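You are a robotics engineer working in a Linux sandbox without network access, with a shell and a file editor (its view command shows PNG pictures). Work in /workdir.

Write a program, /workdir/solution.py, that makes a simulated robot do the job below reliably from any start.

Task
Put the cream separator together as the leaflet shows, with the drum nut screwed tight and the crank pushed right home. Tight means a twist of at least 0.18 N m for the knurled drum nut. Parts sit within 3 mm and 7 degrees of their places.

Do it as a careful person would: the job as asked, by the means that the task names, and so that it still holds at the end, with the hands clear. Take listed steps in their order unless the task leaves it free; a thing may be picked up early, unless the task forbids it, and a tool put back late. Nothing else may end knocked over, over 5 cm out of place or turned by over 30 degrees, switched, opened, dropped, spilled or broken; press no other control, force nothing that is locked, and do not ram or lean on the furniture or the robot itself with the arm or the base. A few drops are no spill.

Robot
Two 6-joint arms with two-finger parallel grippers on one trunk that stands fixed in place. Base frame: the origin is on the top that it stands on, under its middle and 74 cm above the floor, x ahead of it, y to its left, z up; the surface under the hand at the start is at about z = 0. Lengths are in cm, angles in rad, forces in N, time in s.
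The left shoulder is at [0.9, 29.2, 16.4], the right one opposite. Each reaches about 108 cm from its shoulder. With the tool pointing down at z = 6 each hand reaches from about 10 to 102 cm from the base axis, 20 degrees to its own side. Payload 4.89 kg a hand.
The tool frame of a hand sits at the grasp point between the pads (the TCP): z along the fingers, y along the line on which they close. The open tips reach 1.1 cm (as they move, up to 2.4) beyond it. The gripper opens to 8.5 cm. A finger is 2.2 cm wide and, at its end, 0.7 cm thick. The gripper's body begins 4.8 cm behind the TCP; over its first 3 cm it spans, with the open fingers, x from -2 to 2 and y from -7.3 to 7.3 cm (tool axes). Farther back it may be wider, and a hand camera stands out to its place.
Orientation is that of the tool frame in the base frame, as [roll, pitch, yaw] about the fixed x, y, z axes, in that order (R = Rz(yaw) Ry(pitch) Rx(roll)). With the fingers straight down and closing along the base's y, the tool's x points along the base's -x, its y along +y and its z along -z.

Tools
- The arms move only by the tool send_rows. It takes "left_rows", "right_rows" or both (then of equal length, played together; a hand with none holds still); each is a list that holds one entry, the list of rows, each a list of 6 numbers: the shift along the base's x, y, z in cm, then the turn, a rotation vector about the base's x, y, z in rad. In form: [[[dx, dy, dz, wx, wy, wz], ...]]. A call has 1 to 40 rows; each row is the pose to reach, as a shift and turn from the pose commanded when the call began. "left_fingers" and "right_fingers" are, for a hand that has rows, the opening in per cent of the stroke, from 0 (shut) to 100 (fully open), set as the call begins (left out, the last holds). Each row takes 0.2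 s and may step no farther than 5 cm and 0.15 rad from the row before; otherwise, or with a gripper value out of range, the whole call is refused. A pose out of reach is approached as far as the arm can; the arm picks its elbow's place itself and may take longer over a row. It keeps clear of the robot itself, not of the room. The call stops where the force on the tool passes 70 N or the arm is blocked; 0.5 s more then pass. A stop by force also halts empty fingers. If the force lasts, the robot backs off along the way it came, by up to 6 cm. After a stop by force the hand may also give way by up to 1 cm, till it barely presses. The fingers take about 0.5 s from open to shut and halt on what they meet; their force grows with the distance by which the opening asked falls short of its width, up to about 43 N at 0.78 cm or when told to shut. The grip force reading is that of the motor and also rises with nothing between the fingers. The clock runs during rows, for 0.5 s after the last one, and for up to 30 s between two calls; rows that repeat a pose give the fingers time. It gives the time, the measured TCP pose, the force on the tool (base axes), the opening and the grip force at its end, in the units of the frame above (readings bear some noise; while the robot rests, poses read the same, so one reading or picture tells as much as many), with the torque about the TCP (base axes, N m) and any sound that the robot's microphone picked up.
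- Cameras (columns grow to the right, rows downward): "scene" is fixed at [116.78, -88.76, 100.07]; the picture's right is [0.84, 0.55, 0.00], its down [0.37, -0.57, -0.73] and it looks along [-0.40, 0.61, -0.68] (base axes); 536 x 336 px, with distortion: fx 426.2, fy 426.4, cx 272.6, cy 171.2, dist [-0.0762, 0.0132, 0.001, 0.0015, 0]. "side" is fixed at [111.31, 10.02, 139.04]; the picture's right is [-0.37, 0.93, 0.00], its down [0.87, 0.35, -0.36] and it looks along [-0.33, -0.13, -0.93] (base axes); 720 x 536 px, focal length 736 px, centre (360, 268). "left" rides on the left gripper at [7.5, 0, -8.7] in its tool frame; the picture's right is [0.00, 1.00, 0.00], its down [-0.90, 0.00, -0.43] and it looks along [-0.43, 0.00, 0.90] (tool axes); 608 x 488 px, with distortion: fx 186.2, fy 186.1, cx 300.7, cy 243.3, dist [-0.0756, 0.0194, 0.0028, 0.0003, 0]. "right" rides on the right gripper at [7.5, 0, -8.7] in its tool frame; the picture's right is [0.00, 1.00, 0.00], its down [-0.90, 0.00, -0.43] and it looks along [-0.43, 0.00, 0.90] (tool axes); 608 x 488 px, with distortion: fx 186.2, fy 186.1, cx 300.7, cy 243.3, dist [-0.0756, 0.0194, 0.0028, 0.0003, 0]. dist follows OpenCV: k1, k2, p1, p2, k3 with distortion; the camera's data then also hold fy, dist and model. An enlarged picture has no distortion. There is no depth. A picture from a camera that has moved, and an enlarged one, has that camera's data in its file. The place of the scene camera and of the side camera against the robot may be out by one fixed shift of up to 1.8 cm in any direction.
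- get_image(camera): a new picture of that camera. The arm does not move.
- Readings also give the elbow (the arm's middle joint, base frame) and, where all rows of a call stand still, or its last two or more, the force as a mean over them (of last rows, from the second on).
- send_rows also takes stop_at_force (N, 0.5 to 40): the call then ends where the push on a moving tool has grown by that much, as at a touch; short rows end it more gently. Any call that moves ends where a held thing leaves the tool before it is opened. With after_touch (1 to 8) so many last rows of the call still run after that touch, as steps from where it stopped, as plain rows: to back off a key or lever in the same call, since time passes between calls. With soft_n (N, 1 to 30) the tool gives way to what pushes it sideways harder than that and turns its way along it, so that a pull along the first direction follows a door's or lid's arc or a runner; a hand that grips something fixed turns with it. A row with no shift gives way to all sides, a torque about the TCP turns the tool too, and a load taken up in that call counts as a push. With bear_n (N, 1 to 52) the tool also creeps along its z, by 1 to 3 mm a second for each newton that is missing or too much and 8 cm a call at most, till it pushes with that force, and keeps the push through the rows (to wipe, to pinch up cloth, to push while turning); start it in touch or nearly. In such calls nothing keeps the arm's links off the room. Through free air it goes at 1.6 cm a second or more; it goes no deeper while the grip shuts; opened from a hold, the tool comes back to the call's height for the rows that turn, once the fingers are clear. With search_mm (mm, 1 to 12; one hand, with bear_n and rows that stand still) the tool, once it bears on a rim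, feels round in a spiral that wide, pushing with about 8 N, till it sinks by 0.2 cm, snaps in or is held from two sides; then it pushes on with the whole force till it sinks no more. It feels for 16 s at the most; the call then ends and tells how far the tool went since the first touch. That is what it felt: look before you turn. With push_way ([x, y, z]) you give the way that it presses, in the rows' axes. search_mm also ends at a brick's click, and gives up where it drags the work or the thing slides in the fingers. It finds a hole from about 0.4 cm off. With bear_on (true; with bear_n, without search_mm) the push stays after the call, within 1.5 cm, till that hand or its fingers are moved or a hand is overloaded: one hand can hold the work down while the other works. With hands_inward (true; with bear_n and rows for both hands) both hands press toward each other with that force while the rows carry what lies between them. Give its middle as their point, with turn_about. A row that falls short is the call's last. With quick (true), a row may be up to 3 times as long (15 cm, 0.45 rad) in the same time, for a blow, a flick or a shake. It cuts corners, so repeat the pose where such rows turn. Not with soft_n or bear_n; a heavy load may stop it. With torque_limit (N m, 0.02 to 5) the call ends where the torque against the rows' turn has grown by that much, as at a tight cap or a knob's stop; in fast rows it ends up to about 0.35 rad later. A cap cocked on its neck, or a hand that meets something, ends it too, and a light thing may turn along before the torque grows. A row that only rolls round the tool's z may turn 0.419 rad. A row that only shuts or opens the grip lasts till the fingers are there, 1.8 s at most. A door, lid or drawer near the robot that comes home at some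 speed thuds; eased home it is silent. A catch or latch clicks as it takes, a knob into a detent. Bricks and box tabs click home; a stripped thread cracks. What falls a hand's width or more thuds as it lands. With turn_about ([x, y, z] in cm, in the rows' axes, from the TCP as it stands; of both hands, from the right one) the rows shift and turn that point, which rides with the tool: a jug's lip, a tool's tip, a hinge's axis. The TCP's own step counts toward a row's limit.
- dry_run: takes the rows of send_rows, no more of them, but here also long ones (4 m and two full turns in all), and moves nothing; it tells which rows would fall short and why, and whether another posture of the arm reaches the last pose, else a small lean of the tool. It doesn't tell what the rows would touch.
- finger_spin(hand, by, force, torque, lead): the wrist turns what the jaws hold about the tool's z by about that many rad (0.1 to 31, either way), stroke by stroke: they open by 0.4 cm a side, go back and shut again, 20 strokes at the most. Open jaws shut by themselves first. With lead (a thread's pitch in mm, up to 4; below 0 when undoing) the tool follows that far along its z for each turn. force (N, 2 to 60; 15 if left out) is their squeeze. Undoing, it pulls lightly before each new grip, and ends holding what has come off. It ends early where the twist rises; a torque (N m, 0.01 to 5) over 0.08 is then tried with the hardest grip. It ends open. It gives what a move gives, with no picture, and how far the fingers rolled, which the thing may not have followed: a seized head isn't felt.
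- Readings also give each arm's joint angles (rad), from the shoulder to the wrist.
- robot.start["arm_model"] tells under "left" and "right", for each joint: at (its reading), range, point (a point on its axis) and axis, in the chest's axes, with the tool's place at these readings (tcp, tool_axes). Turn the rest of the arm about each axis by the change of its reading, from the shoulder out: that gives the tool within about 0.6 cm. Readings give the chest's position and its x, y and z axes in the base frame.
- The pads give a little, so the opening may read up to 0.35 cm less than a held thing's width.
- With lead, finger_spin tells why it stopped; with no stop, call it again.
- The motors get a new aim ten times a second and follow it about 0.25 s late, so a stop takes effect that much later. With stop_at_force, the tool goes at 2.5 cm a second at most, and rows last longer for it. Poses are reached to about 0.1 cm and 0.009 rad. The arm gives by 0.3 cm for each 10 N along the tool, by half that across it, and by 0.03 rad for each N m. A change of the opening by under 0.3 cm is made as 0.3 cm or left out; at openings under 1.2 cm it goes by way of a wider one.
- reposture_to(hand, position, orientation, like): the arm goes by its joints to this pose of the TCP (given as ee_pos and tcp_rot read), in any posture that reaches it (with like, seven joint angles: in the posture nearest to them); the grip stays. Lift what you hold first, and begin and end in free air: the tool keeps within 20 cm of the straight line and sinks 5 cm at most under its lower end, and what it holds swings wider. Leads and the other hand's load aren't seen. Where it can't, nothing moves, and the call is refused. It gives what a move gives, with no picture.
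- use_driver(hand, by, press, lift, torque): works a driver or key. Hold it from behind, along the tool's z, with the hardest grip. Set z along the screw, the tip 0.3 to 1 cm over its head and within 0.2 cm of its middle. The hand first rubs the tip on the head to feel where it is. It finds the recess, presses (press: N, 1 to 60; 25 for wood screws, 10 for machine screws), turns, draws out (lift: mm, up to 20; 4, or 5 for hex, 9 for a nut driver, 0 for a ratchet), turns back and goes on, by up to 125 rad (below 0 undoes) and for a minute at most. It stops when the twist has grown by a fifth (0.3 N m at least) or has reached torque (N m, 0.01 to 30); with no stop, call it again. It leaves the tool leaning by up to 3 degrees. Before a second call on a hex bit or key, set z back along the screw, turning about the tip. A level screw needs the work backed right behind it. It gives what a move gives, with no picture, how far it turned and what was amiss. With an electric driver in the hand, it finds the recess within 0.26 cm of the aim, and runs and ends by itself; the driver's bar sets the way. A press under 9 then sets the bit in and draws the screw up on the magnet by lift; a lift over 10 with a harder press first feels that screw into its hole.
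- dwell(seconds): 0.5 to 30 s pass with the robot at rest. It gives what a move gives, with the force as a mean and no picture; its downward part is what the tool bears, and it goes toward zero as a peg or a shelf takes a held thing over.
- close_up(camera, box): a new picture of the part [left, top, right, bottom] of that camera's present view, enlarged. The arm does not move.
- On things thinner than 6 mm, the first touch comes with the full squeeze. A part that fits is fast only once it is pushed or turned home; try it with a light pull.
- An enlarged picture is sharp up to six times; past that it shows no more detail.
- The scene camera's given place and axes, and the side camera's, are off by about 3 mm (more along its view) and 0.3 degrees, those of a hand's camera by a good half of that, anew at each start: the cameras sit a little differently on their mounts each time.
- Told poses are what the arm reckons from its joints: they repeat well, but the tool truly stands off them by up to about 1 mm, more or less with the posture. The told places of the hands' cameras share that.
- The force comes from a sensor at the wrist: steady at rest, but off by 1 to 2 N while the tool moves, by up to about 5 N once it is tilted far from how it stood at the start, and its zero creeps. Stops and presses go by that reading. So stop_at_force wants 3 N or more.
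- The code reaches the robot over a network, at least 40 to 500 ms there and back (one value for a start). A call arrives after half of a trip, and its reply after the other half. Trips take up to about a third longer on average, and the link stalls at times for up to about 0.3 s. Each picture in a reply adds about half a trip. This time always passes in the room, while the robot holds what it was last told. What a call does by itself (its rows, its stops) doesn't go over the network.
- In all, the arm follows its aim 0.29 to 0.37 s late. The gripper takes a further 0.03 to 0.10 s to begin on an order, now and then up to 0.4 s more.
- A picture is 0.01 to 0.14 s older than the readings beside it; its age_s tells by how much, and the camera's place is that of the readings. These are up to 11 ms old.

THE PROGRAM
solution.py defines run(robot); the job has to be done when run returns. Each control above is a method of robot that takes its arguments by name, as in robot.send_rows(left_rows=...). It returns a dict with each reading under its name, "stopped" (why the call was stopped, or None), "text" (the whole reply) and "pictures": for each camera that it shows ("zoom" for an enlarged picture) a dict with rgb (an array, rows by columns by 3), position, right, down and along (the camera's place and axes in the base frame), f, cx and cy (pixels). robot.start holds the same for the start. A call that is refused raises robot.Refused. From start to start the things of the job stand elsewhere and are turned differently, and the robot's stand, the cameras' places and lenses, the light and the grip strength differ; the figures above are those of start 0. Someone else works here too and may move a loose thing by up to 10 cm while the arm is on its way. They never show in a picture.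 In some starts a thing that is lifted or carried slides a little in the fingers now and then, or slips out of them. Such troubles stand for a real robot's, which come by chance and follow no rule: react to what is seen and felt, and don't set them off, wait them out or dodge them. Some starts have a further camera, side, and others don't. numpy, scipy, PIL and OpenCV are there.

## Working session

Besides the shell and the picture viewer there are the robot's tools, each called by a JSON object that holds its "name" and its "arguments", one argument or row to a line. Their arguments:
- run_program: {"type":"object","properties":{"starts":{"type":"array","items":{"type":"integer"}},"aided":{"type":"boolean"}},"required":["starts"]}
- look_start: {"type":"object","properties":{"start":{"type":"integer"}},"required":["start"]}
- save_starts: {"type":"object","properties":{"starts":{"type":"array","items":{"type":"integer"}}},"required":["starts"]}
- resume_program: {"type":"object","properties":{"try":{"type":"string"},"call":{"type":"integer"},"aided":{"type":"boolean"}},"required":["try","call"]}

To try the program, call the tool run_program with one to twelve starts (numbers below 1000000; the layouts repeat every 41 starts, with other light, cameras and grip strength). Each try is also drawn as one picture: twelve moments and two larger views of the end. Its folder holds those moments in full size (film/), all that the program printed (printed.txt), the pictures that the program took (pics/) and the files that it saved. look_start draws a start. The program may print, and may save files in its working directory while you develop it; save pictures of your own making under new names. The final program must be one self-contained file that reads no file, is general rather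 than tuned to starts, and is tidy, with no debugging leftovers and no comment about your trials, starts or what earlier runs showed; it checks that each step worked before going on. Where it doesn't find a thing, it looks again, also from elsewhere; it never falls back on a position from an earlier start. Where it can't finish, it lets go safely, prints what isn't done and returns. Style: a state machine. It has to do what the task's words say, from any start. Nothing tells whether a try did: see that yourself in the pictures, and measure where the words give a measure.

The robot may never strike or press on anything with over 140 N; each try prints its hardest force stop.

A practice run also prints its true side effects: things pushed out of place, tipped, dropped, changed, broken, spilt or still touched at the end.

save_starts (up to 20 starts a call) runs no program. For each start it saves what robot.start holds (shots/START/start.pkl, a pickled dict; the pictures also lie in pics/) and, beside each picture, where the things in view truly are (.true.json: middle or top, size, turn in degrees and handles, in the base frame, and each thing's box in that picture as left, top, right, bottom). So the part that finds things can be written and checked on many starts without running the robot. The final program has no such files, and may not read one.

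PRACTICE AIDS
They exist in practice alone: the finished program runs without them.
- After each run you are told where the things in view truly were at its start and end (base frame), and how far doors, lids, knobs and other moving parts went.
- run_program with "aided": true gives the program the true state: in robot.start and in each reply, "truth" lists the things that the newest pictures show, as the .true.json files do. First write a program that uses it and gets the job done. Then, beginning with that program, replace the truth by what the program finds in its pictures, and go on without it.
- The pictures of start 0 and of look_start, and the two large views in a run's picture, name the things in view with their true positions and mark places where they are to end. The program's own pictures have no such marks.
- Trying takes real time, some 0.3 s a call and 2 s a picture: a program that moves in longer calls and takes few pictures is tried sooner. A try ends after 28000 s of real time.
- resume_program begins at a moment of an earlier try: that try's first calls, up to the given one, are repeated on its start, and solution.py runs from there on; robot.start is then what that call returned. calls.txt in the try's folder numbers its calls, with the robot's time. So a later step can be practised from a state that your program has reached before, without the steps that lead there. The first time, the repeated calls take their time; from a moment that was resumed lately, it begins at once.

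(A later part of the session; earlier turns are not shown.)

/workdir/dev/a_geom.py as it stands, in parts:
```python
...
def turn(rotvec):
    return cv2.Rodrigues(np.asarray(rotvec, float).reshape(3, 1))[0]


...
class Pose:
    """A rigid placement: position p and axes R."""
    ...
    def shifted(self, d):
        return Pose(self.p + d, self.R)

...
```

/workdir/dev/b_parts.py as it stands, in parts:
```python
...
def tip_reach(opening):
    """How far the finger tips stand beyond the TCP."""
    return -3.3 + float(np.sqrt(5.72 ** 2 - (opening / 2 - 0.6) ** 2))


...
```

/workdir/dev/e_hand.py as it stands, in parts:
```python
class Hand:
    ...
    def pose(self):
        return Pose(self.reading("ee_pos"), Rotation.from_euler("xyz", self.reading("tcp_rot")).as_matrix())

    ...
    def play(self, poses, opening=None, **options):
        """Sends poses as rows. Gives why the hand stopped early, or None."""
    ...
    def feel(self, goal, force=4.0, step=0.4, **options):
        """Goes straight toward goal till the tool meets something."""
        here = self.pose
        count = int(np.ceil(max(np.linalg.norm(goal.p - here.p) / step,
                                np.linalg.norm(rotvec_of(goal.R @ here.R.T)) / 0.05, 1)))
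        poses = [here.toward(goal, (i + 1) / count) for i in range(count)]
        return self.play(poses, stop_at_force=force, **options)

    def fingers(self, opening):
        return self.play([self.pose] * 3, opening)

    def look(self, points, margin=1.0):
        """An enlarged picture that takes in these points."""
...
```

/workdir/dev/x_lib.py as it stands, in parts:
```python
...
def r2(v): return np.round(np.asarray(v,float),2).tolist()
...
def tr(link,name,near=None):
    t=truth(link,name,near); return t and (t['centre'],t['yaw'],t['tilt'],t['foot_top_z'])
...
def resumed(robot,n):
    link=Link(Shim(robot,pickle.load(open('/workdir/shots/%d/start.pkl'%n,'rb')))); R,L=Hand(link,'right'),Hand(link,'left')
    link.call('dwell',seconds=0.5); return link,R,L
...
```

View /workdir/pics/m.png

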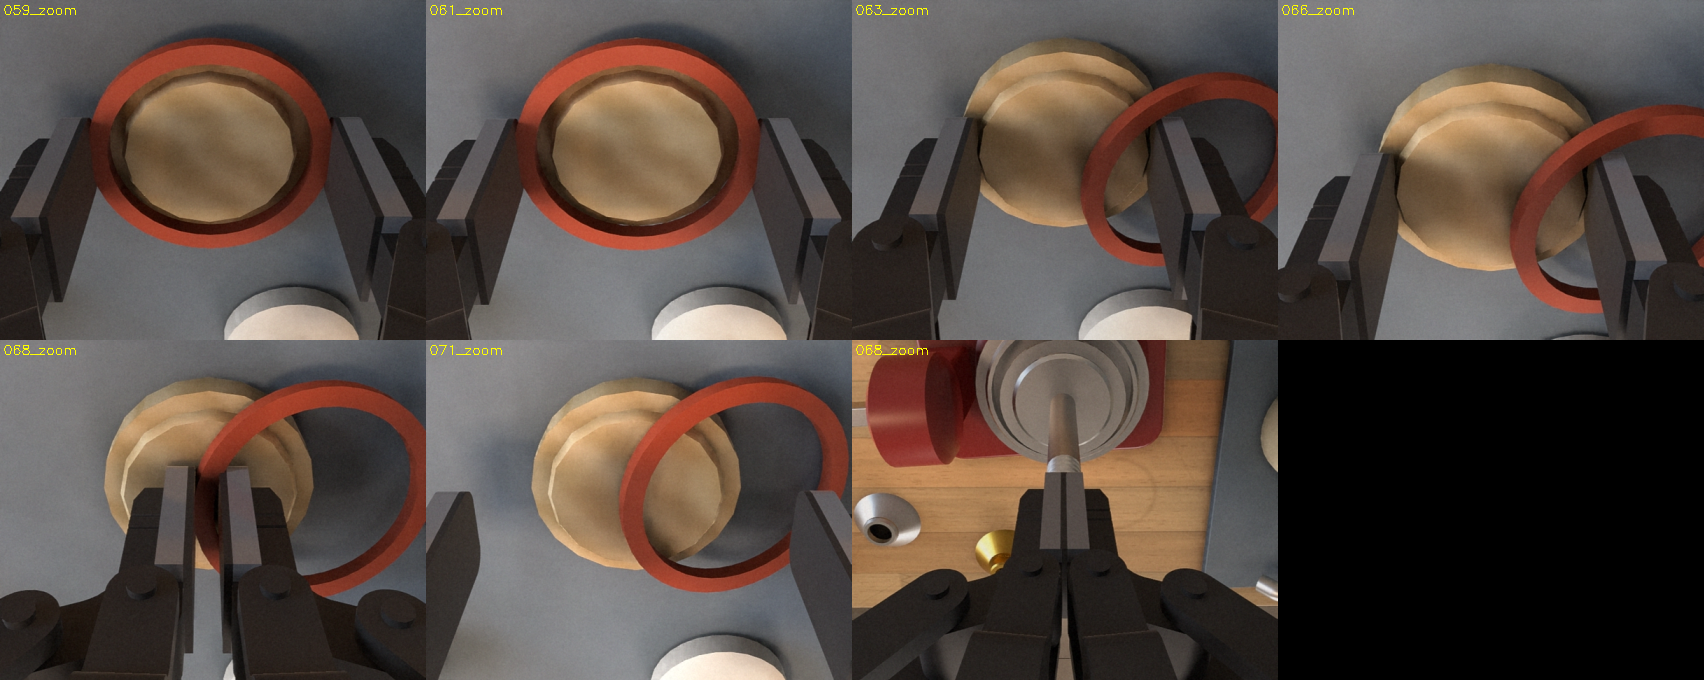

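```bash
cd /workdir/dev; cat > e9.py <<'EOF'
def run(robot):
    link,R,L=resumed(robot,0); h=R
    R.correction=Pose([-0.048,0.05,0],turn([0.00482,-0.00025,-0.00012])); S=np.array([50.38,10.19,0])
    C=np.array([39.4,-30.2,0])
    def st(tag):
        R.look([C+Z*2.5],4); print(tag,r2(R.pose.p),'tip %.2f'%(R.pose.p[2]-tip_reach(R.opening)),'w',R.opening,link.last['right_finger_force'],'F',r2(R.force),tr(link,'drum seal'),link.last['stopped'])
    R.fingers(0); st('grip')
    R.feel(R.pose.shifted(X*0.8),force=3,step=.1); st('side')
    R.play([R.pose.shifted(X*0.05)]*2); st('side')
    for k in range(7):
        R.play([R.pose.shifted(Z*.1)]*2); st(k)
        if R.opening<4.5: break
    if R.opening<3.5: R.play([R.pose.shifted(Z*0.3*i) for i in (1,2,3,4,5,5)]); st('up')
EOF
./mk.sh a_geom.py b_parts.py c_vis.py d_arm.py e_hand.py x_lib.py e9.py
```

```text
(no output)
```

{"name": "resume_program", "arguments": {
  "try": "014_start0",
  "call": 42,
  "aided": true
}}

```text
start 0: the program ran to its end; ended at 101 s after 13 calls; force stops 0; side effects: sep left is still touched; picture: runs/015_start0/film.png
truly, at the start (base frame, cm): separator stand middle [50.5, 7.9, 5.2], turned -86.0 degrees; drum bottom middle [29.4, -34.7, 4.9], turned 5.0 degrees; drum seal middle [39.4, -30.2, 1.9], turned 90.0 degrees; milk distributor middle [39.4, -21.8, 3.1], turned 90.0 degrees; cone disc middle [69.4, -41.7, 1.3], turned -25.0 degrees; cone disc middle [64.6, -30.2, 2.5], turned 90.0 degrees; cone disc middle [64.6, -21.8, 2.5], turned 90.0 degrees; cone disc middle [63.3, -3.6, 0.8], turned 178.0 degrees; cone disc middle [60.8, -42.4, 1.6], turned 70.0 degrees; cone disc middle [56.2, -30.2, 2.5], turned 90.0 degrees; cone disc middle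 [56.2, -21.8, 2.5], turned 90.0 degrees; brass cone middle [66.8, 5.6, 1.1], turned 143.0 degrees; drum hood middle [39.4, -13.4, 4.0], turned 90.0 degrees; milk float middle [47.5, -27.5, 1.8], turned -82.0 degrees; milk stopper middle [47.8, -21.8, 4.6], turned 90.0 degrees; separator crank middle [47.9, -13.5, 1.8], turned 90.0 degrees
truly, at the end (base frame, cm): separator stand middle [50.5, 7.9, 5.2], turned -86.0 degrees; drum bottom middle [50.4, 10.2, 10.7], turned 7.0 degrees; drum seal middle [39.7, -29.3, 1.8], turned 89.0 degrees; milk distributor middle [39.5, -21.8, 3.1], turned 90.0 degrees; cone disc middle [69.5, -41.7, 1.3], turned -25.0 degrees; cone disc middle [64.7, -30.2, 2.5], turned 90.0 degrees; cone disc middle [64.6, -21.8, 2.5], turned 90.0 degrees; cone disc middle [63.3, -3.6, 0.8], turned 178.0 degrees; cone disc middle [60.9, -42.4, 1.6], turned 70.0 degrees; cone disc middle [56.3, -30.2, 2.5], turned 90.0 degrees; cone disc middle [56.2, -21.8, 2.5], turned 90.0 degrees; brass cone middle [66.8, 5.6, 1.1], turned 143.0 degrees; drum hood middle [39.4, -13.4, 3.9], turned 90.0 degrees; milk float middle [47.6, -27.5, 1.8], turned -82.0 degrees; milk stopper middle [47.9, -21.8, 4.5], turned 90.0 degrees; separator crank middle [47.9, -13.5, 1.8], turned 90.0 degrees
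grip [39.44, -30.18, 3.59] tip 1.72 w 6.09 42.6 F [-0.09, 0.07, 0.29] ([39.4, -30.2, 1.9], 90.0, 0, [1.7, 2.1]) None
side [39.86, -30.2, 3.6] tip 1.73 w 6.09 43.0 F [-0.2, -0.2, 0.2] ([39.8, -30.2, 1.9], 90.0, 0, [1.7, 2.1]) None
side [39.85, -30.2, 3.6] tip 1.73 w 6.09 43.0 F [-0.1, -0.4, 0.2] ([39.8, -30.2, 1.9], 90.0, 0, [1.7, 2.1]) None
0 [39.84, -30.21, 3.7] tip 1.83 w 6.09 43.1 F [-0.2, 0.0, 0.0] ([39.8, -30.2, 2.0], 90.0, 0, [1.8, 2.2]) None
1 [39.9, -30.14, 3.8] tip 1.93 w 6.09 43.1 F [-1.5, -0.5, -0.6] ([39.9, -30.1, 2.1], 90.0, 0, [1.9, 2.3]) None
2 [39.89, -30.19, 3.89] tip 1.70 w 4.41 42.1 F [-0.1, 1.7, 0.2] ([39.7, -29.3, 1.8], 89.0, 16, [0.6, 3.0]) None
```

```bash
cd /workdir/dev; ls -la; cat mk.sh; cat a_geom.py b_parts.py
```

```text
total 160
drwxr-xr-x 2 agent agent  4096 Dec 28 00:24 .
drwxr-xr-x 7 agent agent  4096 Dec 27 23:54 ..
-rw-r--r-- 1 agent agent 24898 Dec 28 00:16 _all.py
-rw-r--r-- 1 agent agent  9753 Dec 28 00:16 a_geom.py
-rw-r--r-- 1 agent agent  5536 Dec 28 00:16 b_parts.py
-rw-r--r-- 1 agent agent  7641 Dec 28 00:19 c_vis.py
-rw-r--r-- 1 agent agent  3334 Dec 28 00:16 d_arm.py
-rw-r--r-- 1 agent agent   700 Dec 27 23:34 e1.py
-rw-r--r-- 1 agent agent  1010 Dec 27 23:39 e2.py
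-rw-r--r-- 1 agent agent  1802 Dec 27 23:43 e3.py
-rw-r--r-- 1 agent agent  2709 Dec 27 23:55 e4.py
-rw-r--r-- 1 agent agent  1050 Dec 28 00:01 e5.py
-rw-r--r-- 1 agent agent   575 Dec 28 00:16 e6.py
-rw-r--r-- 1 agent agent  2812 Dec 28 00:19 e7.py
-rw-r--r-- 1 agent agent   818 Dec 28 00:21 e8.py
-rw-r--r-- 1 agent agent   738 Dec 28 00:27 e9.py
-rw-r--r-- 1 agent agent  4970 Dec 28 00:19 e_hand.py
-rw-r--r-- 1 agent agent  1149 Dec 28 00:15 g_leaf.py
-rw-r--r-- 1 agent agent  3315 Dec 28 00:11 g_more.py
-rw-r--r-- 1 agent agent  4850 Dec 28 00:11 g_parts.py
-rw-r--r-- 1 agent agent   878 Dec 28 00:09 g_stand.py
-rw-r--r-- 1 agent agent  3320 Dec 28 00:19 geofit.py
-rw-r--r-- 1 agent agent  3758 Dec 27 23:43 lib0.py
-rwxr-xr-x 1 agent agent    61 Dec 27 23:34 mk.sh
-rw-r--r-- 1 agent agent   716 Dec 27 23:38 ortho.py
-rw-r--r-- 1 agent agent   884 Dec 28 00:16 t_arm.py
-rw-r--r-- 1 agent agent  2203 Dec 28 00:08 ut.py
-rw-r--r-- 1 agent agent  3922 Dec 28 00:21 x_lib.py
#!/bin/bash
cd /workdir/dev; cat "$@" > /workdir/solution.py
"""Puts the cream separator together as its leaflet shows.

Lengths are in cm, angles in rad, forces in N, all in the robot's base frame.
"""
import functools

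import cv2
import numpy as np
from scipy.spatial.transform import Rotation

# ---------------------------------------------------------------- geometry

X, Y, Z = np.eye(3)
DOWN = np.diag([-1.0, 1.0, -1.0])  # the tool's axes with the fingers straight down


def unit(v):
    v = np.asarray(v, float)
    return v / np.maximum(np.linalg.norm(v, axis=-1, keepdims=True), 1e-12)


def wrap(angle, period=2 * np.pi):
    return (angle + period / 2) % period - period / 2


def heading(v):
    return float(np.arctan2(v[1], v[0]))


def level(angle):
    """The level unit vector with this heading."""
    return np.array([np.cos(angle), np.sin(angle), 0.0])


def turn(rotvec):
    return cv2.Rodrigues(np.asarray(rotvec, float).reshape(3, 1))[0]


def rotvec_of(R):
    return Rotation.from_matrix(R).as_rotvec()


def swing(a, b):
    """The smallest turn that takes direction a to direction b."""
    a, b = unit(a), unit(b)
    axis = np.cross(a, b)
    if np.linalg.norm(axis) < 1e-9:
        axis = np.cross(a, X if abs(a[0]) < 0.9 else Y)
    return turn(unit(axis) * np.arctan2(np.linalg.norm(np.cross(a, b)), a @ b))


class Pose:
    """A rigid placement: position p and axes R."""

    def __init__(self, p=(0, 0, 0), R=np.eye(3)):
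        self.p, self.R = np.array(p, float), np.array(R, float)

    def __matmul__(self, other):
        return Pose(self.p + self.R @ other.p, self.R @ other.R)

    def __call__(self, points):
        return np.asarray(points, float) @ self.R.T + self.p

    def inv(self):
        return Pose(-self.R.T @ self.p, self.R.T)

    def shifted(self, d):
        return Pose(self.p + d, self.R)

    def turned(self, R, about=None):
        about = self.p if about is None else np.asarray(about, float)
        return Pose(about + R @ (self.p - about), R @ self.R)

    def toward(self, other, share):
        return Pose(self.p + share * (other.p - self.p), turn(share * rotvec_of(other.R @ self.R.T)) @ self.R)

    @property
    def axis(self):
        return self.R[:, 2]

    @property
    def yaw(self):
        return heading(self.R[:, 0])

    @property
    def tilt(self):
        return float(np.arccos(np.clip(self.R[2, 2], -1, 1)))


def upright(p, yaw=0.0):
    return Pose(p, turn(Z * yaw))


# ------------------------------------------------------------------ shapes

class Lathe:
    """A turned body. Its outline (r, z) runs with the material on its left."""

    def __init__(self, outline, place=None, plain=()):
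        self.outline = o = np.array(outline, float)
        self.place = place or Pose()
        self.a, self.b = o[:-1], o[1:]
        d = unit(self.b - self.a)
        self.normal = np.c_[d[:, 1], -d[:, 0]]
        closed = np.allclose(o[0], o[-1])
        self.rims = []
        for i in range(len(o) - closed):
            before = self.normal[i - 1] if i or closed else self.normal[0]
            after = self.normal[min(i, len(d) - 1)]
            if o[i, 0] > 0 and i not in plain:
                self.rims.append((*o[i], *unit(before + after)))

    def edges(self, eye, step):
        """Points, directions and outward normals of the rims and of the contours seen from eye."""
        found = []
        for r, z, nr, nz in self.rims:
            n = int(np.clip(2 * np.pi * r / step, 16, 72))
            t = (np.arange(n) + 0.5) * 2 * np.pi / n
            c, s, one = np.cos(t), np.sin(t), np.ones(n)
            found.append(np.c_[r * c, r * s, z * one, -s, c, 0 * one, nr * c, nr * s, nz * one])
        far, side = np.hypot(eye[0], eye[1]), heading(eye)
        for a, b, (nr, nz) in zip(self.a, self.b, self.normal):
            length = np.linalg.norm(b - a)
            cosine = (nr * a[0] + nz * (a[1] - eye[2])) / (nr * far) if nr > 0.05 and far > 1e-6 else 2
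            if abs(cosine) < 1 and length > step * 0.6:
                n = int(np.clip(length / step, 1, 24))
                r, z = (a + (b - a) * ((np.arange(n) + 0.5) / n)[:, None]).T
                dr, dz = (b - a) / length
                for t in side + np.arccos(cosine) * np.array([-1, 1]):
                    c, s = np.cos(t), np.sin(t)
                    found.append(np.c_[r * c, r * s, z, np.tile([dr * c, dr * s, dz, nr * c, nr * s, nz], (n, 1))])
        return np.vstack(found) if found else np.zeros((0, 9))

    def hides(self, points, eye):
        """Whether this body lies between each point and the eye."""
        p, d = points[:, :, None], (eye - points)[:, :, None]
        (r0, z0), (r1, z1) = self.a.T, self.b.T
        flat = np.abs(z1 - z0) < 1e-6
        with np.errstate(all="ignore"):
            t = (z0 - p[:, 2]) / d[:, 2]
            r = np.hypot(p[:, 0] + t * d[:, 0], p[:, 1] + t * d[:, 1])
            hit = flat & (t > 0) & (t < 1) & ((r - r0) * (r - r1) <= 0)
            k = (r1 - r0) / np.where(flat, 1, z1 - z0)
            m, n = r0 + k * (p[:, 2] - z0), k * d[:, 2]
            A = d[:, 0] ** 2 + d[:, 1] ** 2 - n * n
            B = p[:, 0] * d[:, 0] + p[:, 1] * d[:, 1] - m * n
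            root = np.sqrt(B * B - A * (p[:, 0] ** 2 + p[:, 1] ** 2 - m * m))
            for t in ((-B - root) / A, (-B + root) / A):
                z = p[:, 2] + t * d[:, 2]
                hit |= ~flat & (t > 0) & (t < 1) & ((z - z0) * (z - z1) <= 0)
        return hit.any(axis=1)

    def distance(self, points):
        """From each point to the body's surface."""
        q = np.c_[np.hypot(points[:, 0], points[:, 1]), points[:, 2]][:, None]
        d = self.b - self.a
        share = np.clip(((q - self.a) * d).sum(2) / (d * d).sum(1), 0, 1)
        return np.linalg.norm(q - self.a - share[:, :, None] * d, axis=2).min(axis=1)

    def skin(self, step):
        """Points spread over the surface."""
        found = []
        for a, b in zip(self.a, self.b):
            for r, z in np.linspace(a, b, int(np.linalg.norm(b - a) / step) + 2)[:-1]:
                t = np.linspace(0, 2 * np.pi, max(int(2 * np.pi * r / step), 6), endpoint=False)
                found.append(np.c_[r * np.cos(t), r * np.sin(t), np.full(len(t), z)])
        return np.vstack(found)


class Block:
    """A box between two corners. trim shortens the edges where the real corners are rounded."""

    def __init__(self, low, high, place=None, trim=0.0, drawn=True):
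        self.low, self.high = np.minimum(low, high).astype(float), np.maximum(low, high).astype(float)
        self.place, self.trim, self.drawn = place or Pose(), trim, drawn

    def edges(self, eye, step):
        found = [np.zeros((0, 9))]
        for k in range(3 if self.drawn else 0):
            i, j = (k + 1) % 3, (k + 2) % 3
            length = self.high[k] - self.low[k] - 2 * self.trim
            if length <= 0:
                continue
            n = int(np.clip(length / step, 2, 30))
            for si, sj in ((-1, -1), (-1, 1), (1, -1), (1, 1)):
                e = np.zeros((n, 9))
                e[:, k] = self.low[k] + self.trim + length * (np.arange(n) + 0.5) / n
                e[:, i] = self.high[i] if si > 0 else self.low[i]
                e[:, j] = self.high[j] if sj > 0 else self.low[j]
                e[:, [3 + k, 6 + i, 6 + j]] = 1, si * 0.7, sj * 0.7
                found.append(e)
        return np.vstack(found)

    def hides(self, points, eye):
        with np.errstate(all="ignore"):
            t0, t1 = (self.low - points) / (eye - points), (self.high - points) / (eye - points)
        near, far = np.minimum(t0, t1).max(axis=1), np.maximum(t0, t1).min(axis=1)
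        return (near < far) & (far > 0) & (near < 1)

    def distance(self, points):
        return np.linalg.norm(np.maximum(np.maximum(self.low - points, points - self.high), 0), axis=1)

    def skin(self, step):
        axes = [np.linspace(a, b, int((b - a) / step) + 2) for a, b in zip(self.low, self.high)]
        points = np.stack(np.meshgrid(*axes), -1).reshape(-1, 3)
        return points[((points == self.low) | (points == self.high)).any(axis=1)]


class Shape:
    """A rigid thing made of lathes and blocks."""

    def __init__(self, *pieces):
        self.pieces = pieces
        self.points = np.vstack([piece.place(piece.skin(0.5)) for piece in pieces])
        self.middle = (self.points.min(axis=0) + self.points.max(axis=0)) / 2
        self.radius = float(np.linalg.norm(self.points - self.middle, axis=1).max())

    def hides(self, pose, points, eye):
        hidden = np.zeros(len(points), bool)
        sight, gap = unit(eye - points), pose(self.middle) - points
        near = np.linalg.norm(np.cross(gap, sight), axis=1) < self.radius + 0.1
        for piece in self.pieces if near.any() else ():
            back = (pose @ piece.place).inv()
            hidden[near] |= piece.hides(back(points[near]), back(eye))
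        return hidden

    def distance(self, pose, points):
        return np.min([piece.distance((pose @ piece.place).inv()(points)) for piece in self.pieces], axis=0)

    def edges(self, pose, eye, step, others=()):
        """Points and directions (in the thing's frame) of the edges that an eye sees."""
        points, ways, lifted = [], [], []
        for piece in self.pieces:
            e = piece.edges((pose @ piece.place).inv()(eye), step)
            points.append(piece.place(e[:, :3]))
            ways.append(e[:, 3:6] @ piece.place.R.T)
            lifted.append(pose(piece.place(e[:, :3] + 0.012 * e[:, 6:])))
        points, ways, lifted = np.vstack(points), np.vstack(ways), np.vstack(lifted)
        seen = ~self.hides(pose, lifted, eye)
        for shape, where in others:
            seen[seen] = ~shape.hides(where, lifted[seen], eye)
        return points[seen], ways[seen]


# ------------------------------------------------------------------- parts
# A part's origin is the middle of its underside, z its axis.

ALONG_X = turn(Y * np.pi / 2)


def rod(a, b, radius):
    a, b = np.array(a, float), np.array(b, float)
    length = np.linalg.norm(b - a)
    return Lathe([(0, 0), (radius, 0), (radius, length), (0, length)], Pose(a, swing(Z, b - a)), plain=(1, 2))


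def link(a, b, width, thickness):
    """A flat bar between two points (y, z) of the gripper."""
    a, b = np.r_[0, a], np.r_[0, b]
    return Block((-width / 2, -thickness / 2, -0.5), (width / 2, thickness / 2, np.linalg.norm(b - a) + 0.5),
                 Pose(a, turn(-X * np.arctan2(b[1] - a[1], b[2] - a[2]))))


def tip_reach(opening):
    """How far the finger tips stand beyond the TCP."""
    return -3.3 + float(np.sqrt(5.72 ** 2 - (opening / 2 - 0.6) ** 2))


@functools.lru_cache(maxsize=None)
def gripper_shape(opening):
    half, tip, shut = opening / 2, tip_reach(opening), 1 - opening / 8.5
    pieces = [Block((-2, -3.7, -8), (2, 3.7, -6)), Block((-2, -2.2, -6), (2, 2.2, -4.8)),
              Block((-4.5, -2, -12.5), (-2, 2, -8.3)), Block((3, -1.6, -12.5), (9.8, 1.6, -9.2)),
              Lathe([(0, -19), (4, -19), (4, -13), (3.8, -7.5), (0, -7.5)])]
    for s in (-1, 1):
        pieces += [Block((-1.1, s * half, tip - 3.75), (1.1, s * (half + 0.7), tip)),
                   Block((-0.8, s * (half + 0.7), tip - 4.4), (0.8, s * (half + 1.35), tip - 0.6)),
                   link((s * (half + 0.75), tip - 4.45), (s * (half + 2.55), tip - 5.1), 2.7, 1.1),
                   link((s * 1.32, -7.75), (s * (half + 0.75), tip - 4.45), 3.8, 1.1),
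                   link((s * (half + 2.55), tip - 5.1), (s * (6.3 - 0.75 * shut), -8.7 + 2.4 * shut), 2.2, 1.2)]
    return Shape(*pieces)


def gripper(opening):
    return gripper_shape(round(float(np.clip(opening, 0, 8.5)), 1))


SEAT_LEVEL = 5.4  # of the stand's steel plate
SHAFT_LEVEL = 7.5  # of the crank shaft
SHAFT_END = 10.9

STAND = Shape(
    Lathe([(4.6, 1.4), (4.6, 5.0), (4.65, 5.0), (4.65, SEAT_LEVEL), (3.98, SEAT_LEVEL), (3.98, 6.3), (3.82, 6.5),
           (3.68, 6.5), (3.68, SEAT_LEVEL), (0, SEAT_LEVEL)], plain=(0, 1)),
    Block((-0.5, -0.5, SEAT_LEVEL), (0.5, 0.5, 6.7)),
    Block((8.6, -0.5, SHAFT_LEVEL - 0.5), (SHAFT_END, 0.5, SHAFT_LEVEL + 0.5)),
    Lathe([(0, 5.6), (2.8, 5.9), (2.8, 8.4), (0, 8.8)], Pose((0, 0, SHAFT_LEVEL), ALONG_X)),
    Block((5.75, -1.77, 1.4), (8.45, 1.77, 5.4)),
    Block((-6.4, -6.2, 0.2), (8.8, 6.2, 1.35), trim=1.8))
DRUM = Shape(
    Lathe([(0, 1.5), (3.1, 1.5), (3.1, 1.8), (2.47, 1.8), (2.47, 2.02), (2.3, 2.2), (0.6, 2.2), (0.6, 9.7),
           (0.5, 9.8), (0, 9.8)]),
    Block((-1.27, -1.27, 0), (1.27, 1.27, 1.5), drawn=False))
SEAL = Shape(Lathe([(2.54, 0), (3.05, 0), (3.05, 0.4), (2.54, 0.4), (2.54, 0)]))
DISTRIBUTOR = Shape(Lathe([(0.76, 0), (2.15, 0), (2.15, 0.08), (0.97, 1.2), (0.85, 1.2), (0.85, 4.5), (0.77, 4.6),
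                           (0.64, 4.6), (0.64, 0.12), (0.76, 0)]))
DISC = Shape(Lathe([(2.36, 0), (2.6, 0), (1.3, 1.28), (1.3, 1.44), (1.16, 1.44), (1.16, 1.62), (0.915, 1.62),
                    (0.915, 1.22), (1.22, 1.22), (2.36, 0)]))
BRASS_CONE = Shape(Lathe([(2.36, 0), (2.6, 0), (1.31, 1.27), (1.31, 1.42), (1.0, 1.42), (1.0, 2.2), (0.66, 2.2),
                          (0.66, 1.25), (1.22, 1.25), (2.36, 0)]))
HOOD = Shape(Lathe([(2.83, 0), (3, 0), (3, 4), (1.5, 5.5), (1.5, 6.3), (0.65, 6.3), (0.65, 6.15), (2.73, 3.9),
                    (2.73, 0.15), (2.83, 0)], plain=(7,)))
NUT = Shape(Lathe([(0.63, 0), (1.5, 0), (1.5, 1.0), (1.45, 1.1), (0.63, 1.1), (0.63, 0)], plain=(2,)))
STEEL_SPOUT = Shape(
    Lathe([(4.11, 0), (4.3, 0), (4.3, 5), (3.95, 5), (3.95, 5.6), (3.79, 5.8), (3.65, 5.8), (3.65, 5), (4.01, 4.7),
           (4.01, 0.15), (4.11, 0)], plain=(8,)),
    rod((4.2, 0, 3.5), (9.15, 0, 2.95), 0.65), rod((9.15, 0, 2.95), (10, 0, 2), 0.65))
CREAM_SPOUT = Shape(
    Lathe([(4.11, 0), (4.3, 0), (4.3, 3.55), (2.42, 4.85), (2.42, 5.92), (2.18, 5.92), (2.06, 5.77), (2.06, 4.85),
           (4.01, 3.45), (4.01, 0.15), (4.11, 0)], plain=(8,)),
    rod((4.2, 0, 2.6), (9.15, 0, 2.05), 0.68), rod((9.15, 0, 2.05), (10.1, 0, 1), 0.68))
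CHAMBER = Shape(Lathe([(0, 0), (1.85, 0), (2.03, 0.3), (2.03, 0.7), (2.9, 0.7), (2.9, 3.18), (2.78, 3.3), (2.6, 3.3),
                       (2.6, 1), (0, 1)], plain=(2,)))
FLOAT = Shape(Lathe([(0, 0), (2.05, 0), (2.2, 0.15), (2.2, 0.82), (2.05, 1.02), (0.6, 1.02), (0.6, 1.9), (0.5, 2),
                     (0, 2)]))
TANK = Shape(Lathe([(0, 0.8), (3.05, 0.8), (3.11, 0), (3.35, 0), (3.35, 0.8), (6.28, 2.73), (6.7, 6.2), (6.83, 6.4),
                    (6.67, 6.6), (6.5, 6.35), (6.08, 2.78), (3.08, 1), (0.9, 1), (0.9, 2.6), (0.62, 2.6), (0.62, 1),
                    (0, 1)], plain=(6, 8)))
STOPPER = Shape(Lathe([(0, 0), (0.33, 0), (0.5, 0.3), (0.5, 6.3)]), Block((-1.7, -0.57, 6.3), (1.7, 0.57, 7.5), trim=0.15))
# The crank's origin is the mouth of its socket; x runs out along the shaft, z from the handle to the hub.
CRANK = Shape(Block((0, -1, -1), (2.4, 1, 1)), Block((1.5, -0.55, -5.85), (2.4, 0.55, -1), trim=0.15),
              Lathe([(0, 0), (0.7, 0), (1, 0.45), (1, 3.75), (0.7, 4.2), (0, 4.2)], Pose((2.4, 0, -5), ALONG_X), plain=(2, 3)))
PEDESTAL = Shape(Lathe([(0, 0), (2.64, 0), (2.64, 0.9), (2.08, 0.9), (2.08, 1.3), (0, 1.3)]))
PEG = Shape(Lathe([(0, 0), (1.0, 0), (1.0, 2.1), (0.7, 2.1), (0.7, 2.6), (0, 2.6)]))
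LEAFLET = Shape(Block((-0.3, -21, 0.2), (0, 21, 30.2), Pose(R=turn(-Y * np.pi / 6))))
```

```bash
cd /workdir/dev; cat c_vis.py d_arm.py
```

```text
# ------------------------------------------------------------------ vision

class View:
    """An enlarged picture (these have no distortion) and the place of its camera."""

    def __init__(self, picture, correction=None):
        self.rgb = np.ascontiguousarray(picture["rgb"])
        right, along = unit(picture["right"]), unit(picture["along"])
        right = unit(right - along * (right @ along))
        self.camera = Pose(picture["position"], np.c_[right, np.cross(along, right), along])
        if correction is not None:
            self.camera = self.camera @ correction
        self.f, self.centre = float(picture["f"]), np.array([picture["cx"], picture["cy"]], float) - PIXEL_MIDDLE
        self.size = np.array(self.rgb.shape[1::-1])
        self.blinds = []  # shapes and poses that hide a part of the picture
        self.tone = cv2.GaussianBlur(np.sqrt(self.rgb.astype(np.float32) + 8), (0, 0), 0.8)
        slope = np.linalg.norm(self.tone[::4, 2::4][:, :-1] - self.tone[::4, 0::4][:, :-1], axis=2) / 2
        self.grain = float(np.quantile(slope, 0.4)) + 0.02

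    @property
    def eye(self):
        return self.camera.p

    def project(self, points):
        q = (np.asarray(points, float) - self.camera.p) @ self.camera.R
        return self.centre + self.f * q[..., :2] / np.maximum(q[..., 2:], 1e-3)

    def rays(self, pixels):
        q = (np.asarray(pixels, float) - self.centre) / self.f
        return np.concatenate([q, np.ones_like(q[..., :1])], -1) @ self.camera.R.T

    def on_plane(self, pixels, height):
        rays = self.rays(pixels)
        return self.eye + rays * (height - self.eye[2]) / rays[..., 2:]

    def scale(self, point):
        """Pixels to the cm at this point."""
        return self.f / max((point - self.eye) @ self.camera.axis, 1.0)

    def shows(self, pixels, margin=3):
        return ((pixels >= margin) & (pixels <= self.size - 1 - margin)).all(axis=-1)

    def sample(self, image, pixels):
        pixels = np.asarray(pixels, np.float32)
        flat = pixels.reshape(len(pixels), -1, 2)
        values = cv2.remap(image, flat, None, cv2.INTER_LINEAR, borderMode=cv2.BORDER_REPLICATE)
        return values.reshape(pixels.shape[:-1] + image.shape[2:])

    def edge_profiles(self, pixels, normals, reach):
        """How clear an edge is (0 to 1) at each whole step of -reach..reach pixels along the normals."""
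        along = normals[:, ::-1] * [1, -1]
        grid = (pixels[:, None, None] + np.arange(-reach - 2, reach + 3)[:, None, None] * normals[:, None, None]
                + np.array([-2.0, 0.0, 2.0])[:, None] * along[:, None, None])
        tone = self.sample(self.tone, grid)
        mean = tone.mean(axis=2)
        across = np.linalg.norm(mean[:, 2:] - mean[:, :-2], axis=2) / 2
        lengthwise = np.linalg.norm(tone[:, 1:-1, 2] - tone[:, 1:-1, 0], axis=2) / 4
        before, here, after = across[:, :-2], across[:, 1:-1], across[:, 2:]
        peak = (here > before) & (here >= after)
        offset = np.arange(-reach, reach + 1) + 0.5 * (after - before) / np.maximum(2 * here - before - after, 1e-6) * peak
        strength = np.maximum(here - 1.5 * lengthwise[:, 1:-1] - self.grain, 0)
        return offset, peak * strength / (strength + 2.5 * self.grain)


PIXEL_MIDDLE = 0.5


class Fit:
    """A shape's pose, with the share of its edges that the pictures confirm."""

    def __init__(self, pose, support=0.0, count=0):
        self.pose, self.support, self.count = pose, support, count


def seen_edges(shape, pose, view, others):
    return shape.edges(pose, view.eye, max(6.0 / view.scale(pose(shape.middle)), 0.12), [*view.blinds, *others])


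def edge_terms(shape, pose, view, blur, model):
    """Pairs a shape's edges with the picture's: world points, pixel normals, offsets, weights and matches."""
    scale = view.scale(pose(shape.middle))
    points, ways = model
    world = pose(points)
    pixels = view.project(world)
    normals = unit(view.project(world + 0.01 * ways @ pose.R.T) - pixels)[:, ::-1] * [1, -1]
    inside = view.shows(pixels)
    if inside.sum() < 4:
        return None
    world, pixels, normals = world[inside], pixels[inside], normals[inside]
    sigma = max(blur * scale, 0.9)
    offset, clear = view.edge_profiles(pixels, normals, int(np.ceil(2.5 * sigma)))
    like = clear * np.exp(-0.5 * (offset / sigma) ** 2)
    total = like.sum(axis=1)
    return world, normals, (like * offset).sum(axis=1) / (total + 1e-9), total / (total + 0.25) / sigma ** 2, like.max(axis=1)


def pixel_slopes(view, world, normals):
    """How far each point's image moves along its normal for a shift of the point."""
    q = (world - view.eye) @ view.camera.R
    slopes = np.c_[normals, -(normals * q[:, :2]).sum(axis=1) / q[:, 2]] * (view.f / q[:, 2:])
    return slopes @ view.camera.R.T


def fit_shape(shape, pose, views, free, others=(), blurs=(0.2, 0.1, 0.05, 0.025), frame=np.eye(3)):
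    """Moves a shape till its edges lie on those of the pictures.

    free gives how far the pose is in doubt: three shifts and three turns in the axes of frame.
    """
    start, free = pose, np.asarray(free, float)
    support, count = 0.0, 0
    for blur in blurs:
        models = [seen_edges(shape, pose, view, others) for view in views]
        for _ in range(6):
            drift = np.r_[(pose.p - start.p) @ frame, rotvec_of(pose.R @ start.R.T) @ frame] / np.maximum(free, 1e-9)
            H, g, likes = np.eye(6), -drift * (free > 0), [np.zeros(0)]
            for view, model in zip(views, models):
                terms = edge_terms(shape, pose, view, blur, model)
                if terms:
                    world, normals, offset, weight, like = terms
                    slopes = pixel_slopes(view, world, normals)
                    J = np.c_[slopes @ frame, np.cross(world - pose.p, slopes) @ frame] * free
                    H, g = H + 0.25 * (J.T * weight) @ J, g + 0.25 * J.T @ (weight * offset)
                    likes.append(like)
            step = 1.4 * np.linalg.solve(H, g) * free
            pose = pose.shifted(frame @ step[:3]).turned(turn(frame @ step[3:]))
            likes = np.concatenate(likes)
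            support, count = float(likes.mean()) if len(likes) else 0.0, len(likes)
            if np.linalg.norm(step[:3]) + shape.radius * np.linalg.norm(step[3:]) < 0.04 * blur:
                break
    return Fit(pose, support, count)


def calibrate(shape, pose, views):
    """Finds how a hand's camera truly sits on its mount, from views of one thing that stands level."""
    free = np.array([0.5, 0.5, 0.03, 0, 0, 0.05, 0.2, 0.2, 0.3, 0.004, 0.004, 0.004])
    told, total, correction = [view.camera for view in views], np.zeros(12), Pose()
    for blur in np.repeat([0.25, 0.15, 0.08, 0.04, 0.025], 4):
        H, g = np.eye(12), -total
        for view in views:
            terms = edge_terms(shape, pose, view, blur, seen_edges(shape, pose, view, ()))
            if terms:
                world, normals, offset, weight, _ = terms
                slopes, R = pixel_slopes(view, world, normals), view.camera.R
                J = np.c_[slopes, np.cross(world - pose.p, slopes), -slopes @ R, -np.cross(world - view.eye, slopes) @ R]
                H, g = H + 0.02 * ((J * free).T * weight) @ (J * free), g + 0.02 * (J * free).T @ (weight * offset)
        step = np.linalg.solve(H, g)
        total, step = total + step, step * free
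        pose, correction = pose.shifted(step[:3]).turned(turn(step[3:6])), correction @ Pose(step[6:9], turn(step[9:]))
        for view, camera in zip(views, told):
            view.camera = camera @ correction
    return pose, correction


# -------------------------------------------------------------------- arms

class Arm:
    """An arm's kinematics, from the model that the robot gives."""

    JOINTS = [0, 1, 3, 4, 5, 6]

    def __init__(self, start, side):
        model = start["arm_model"][side]
        chest = Pose(start["chest position"], np.transpose(start["chest axes"]))
        self.home = np.array(model["at"])[self.JOINTS]
        self.low, self.high = np.array(model["range"])[self.JOINTS].T
        self.points = chest(np.array(model["point"])[self.JOINTS])
        self.axes = unit(np.array(model["axis"])[self.JOINTS]) @ chest.R.T
        axes = Rotation.from_matrix(np.transpose(model["tool_axes"])).as_matrix()
        self.tool = chest @ Pose(model["tcp"], axes)

    def chain(self, joints):
        """The joints' points and axes, and the tool's pose."""
        R, shift, points, axes = np.eye(3), np.zeros(3), [], []
        for point, axis, angle in zip(self.points, self.axes, joints - self.home):
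            points.append(R @ point + shift)
            axes.append(R @ axis)
            R = R @ turn(axis * angle)
            shift = points[-1] - R @ point
        return np.array(points), np.array(axes), Pose(shift, R) @ self.tool

    def solve(self, goal, seed=None):
        """Joint angles for a pose of the tool, with the elbow up, or None."""
        if seed is None:
            upright_goal = Pose(goal.p - 24 * goal.axis - 24 * Z, swing(goal.axis, -Z) @ goal.R)
            seed = self.home.copy()
            swung = heading(upright_goal.p - self.points[0]) - heading(self.tool.p - self.points[0])
            seed[0] += swung * self.axes[0, 2]
            seed[5] += (upright_goal.yaw - self.tool.yaw - swung) * self.axes[5, 2]
        joints = np.array(seed, float)
        for _ in range(25):
            points, axes, tool = self.chain(joints)
            error = np.r_[(goal.p - tool.p) / 30, cv2.Rodrigues(goal.R @ tool.R.T)[0].ravel()]
            if np.abs(error).max() < 1e-3:
                joints[5] = wrap(joints[5])
                inside = (joints > self.low + 0.06).all() and (joints < self.high - 0.06).all()
                sound = joints[2] > 0.35 and np.sin(joints[4]) * np.sign(self.home[4]) > 0.3
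                return joints if inside and sound else None
            J = np.c_[np.cross(axes, tool.p - points) / 30, axes].T
            step = np.linalg.solve(J.T @ J + 1e-4 * np.eye(6), J.T @ error)
            joints += step / max(1.0, np.abs(step).max() / 0.5)
        return None

    def links(self, joints):
        """Spheres (middles, radii) that cover the arm from its shoulder to the gripper's body."""
        (base, shoulder, elbow, wrist1, wrist2, flange), _, tool = self.chain(joints)
        side = unit(shoulder - base)
        forearm, wrist3 = elbow - 13.1 * side, flange - 10 * tool.axis
        capsules = [(base, shoulder + 2 * side, 6), (shoulder, elbow, 5), (elbow + side, forearm + 2 * side, 5.5),
                    (forearm, wrist1, 3.9), (wrist1, wrist2, 4.3), (wrist2, wrist3, 4.3),
                    (wrist3 - 2 * tool.axis, flange, 4.3)]
        spheres = np.vstack([np.c_[np.linspace(a, b, n), np.full(n, radius)] for a, b, radius in capsules
                             for n in [int(np.linalg.norm(b - a) / 2.5) + 2]])
        return spheres[:, :3], spheres[:, 3]
```

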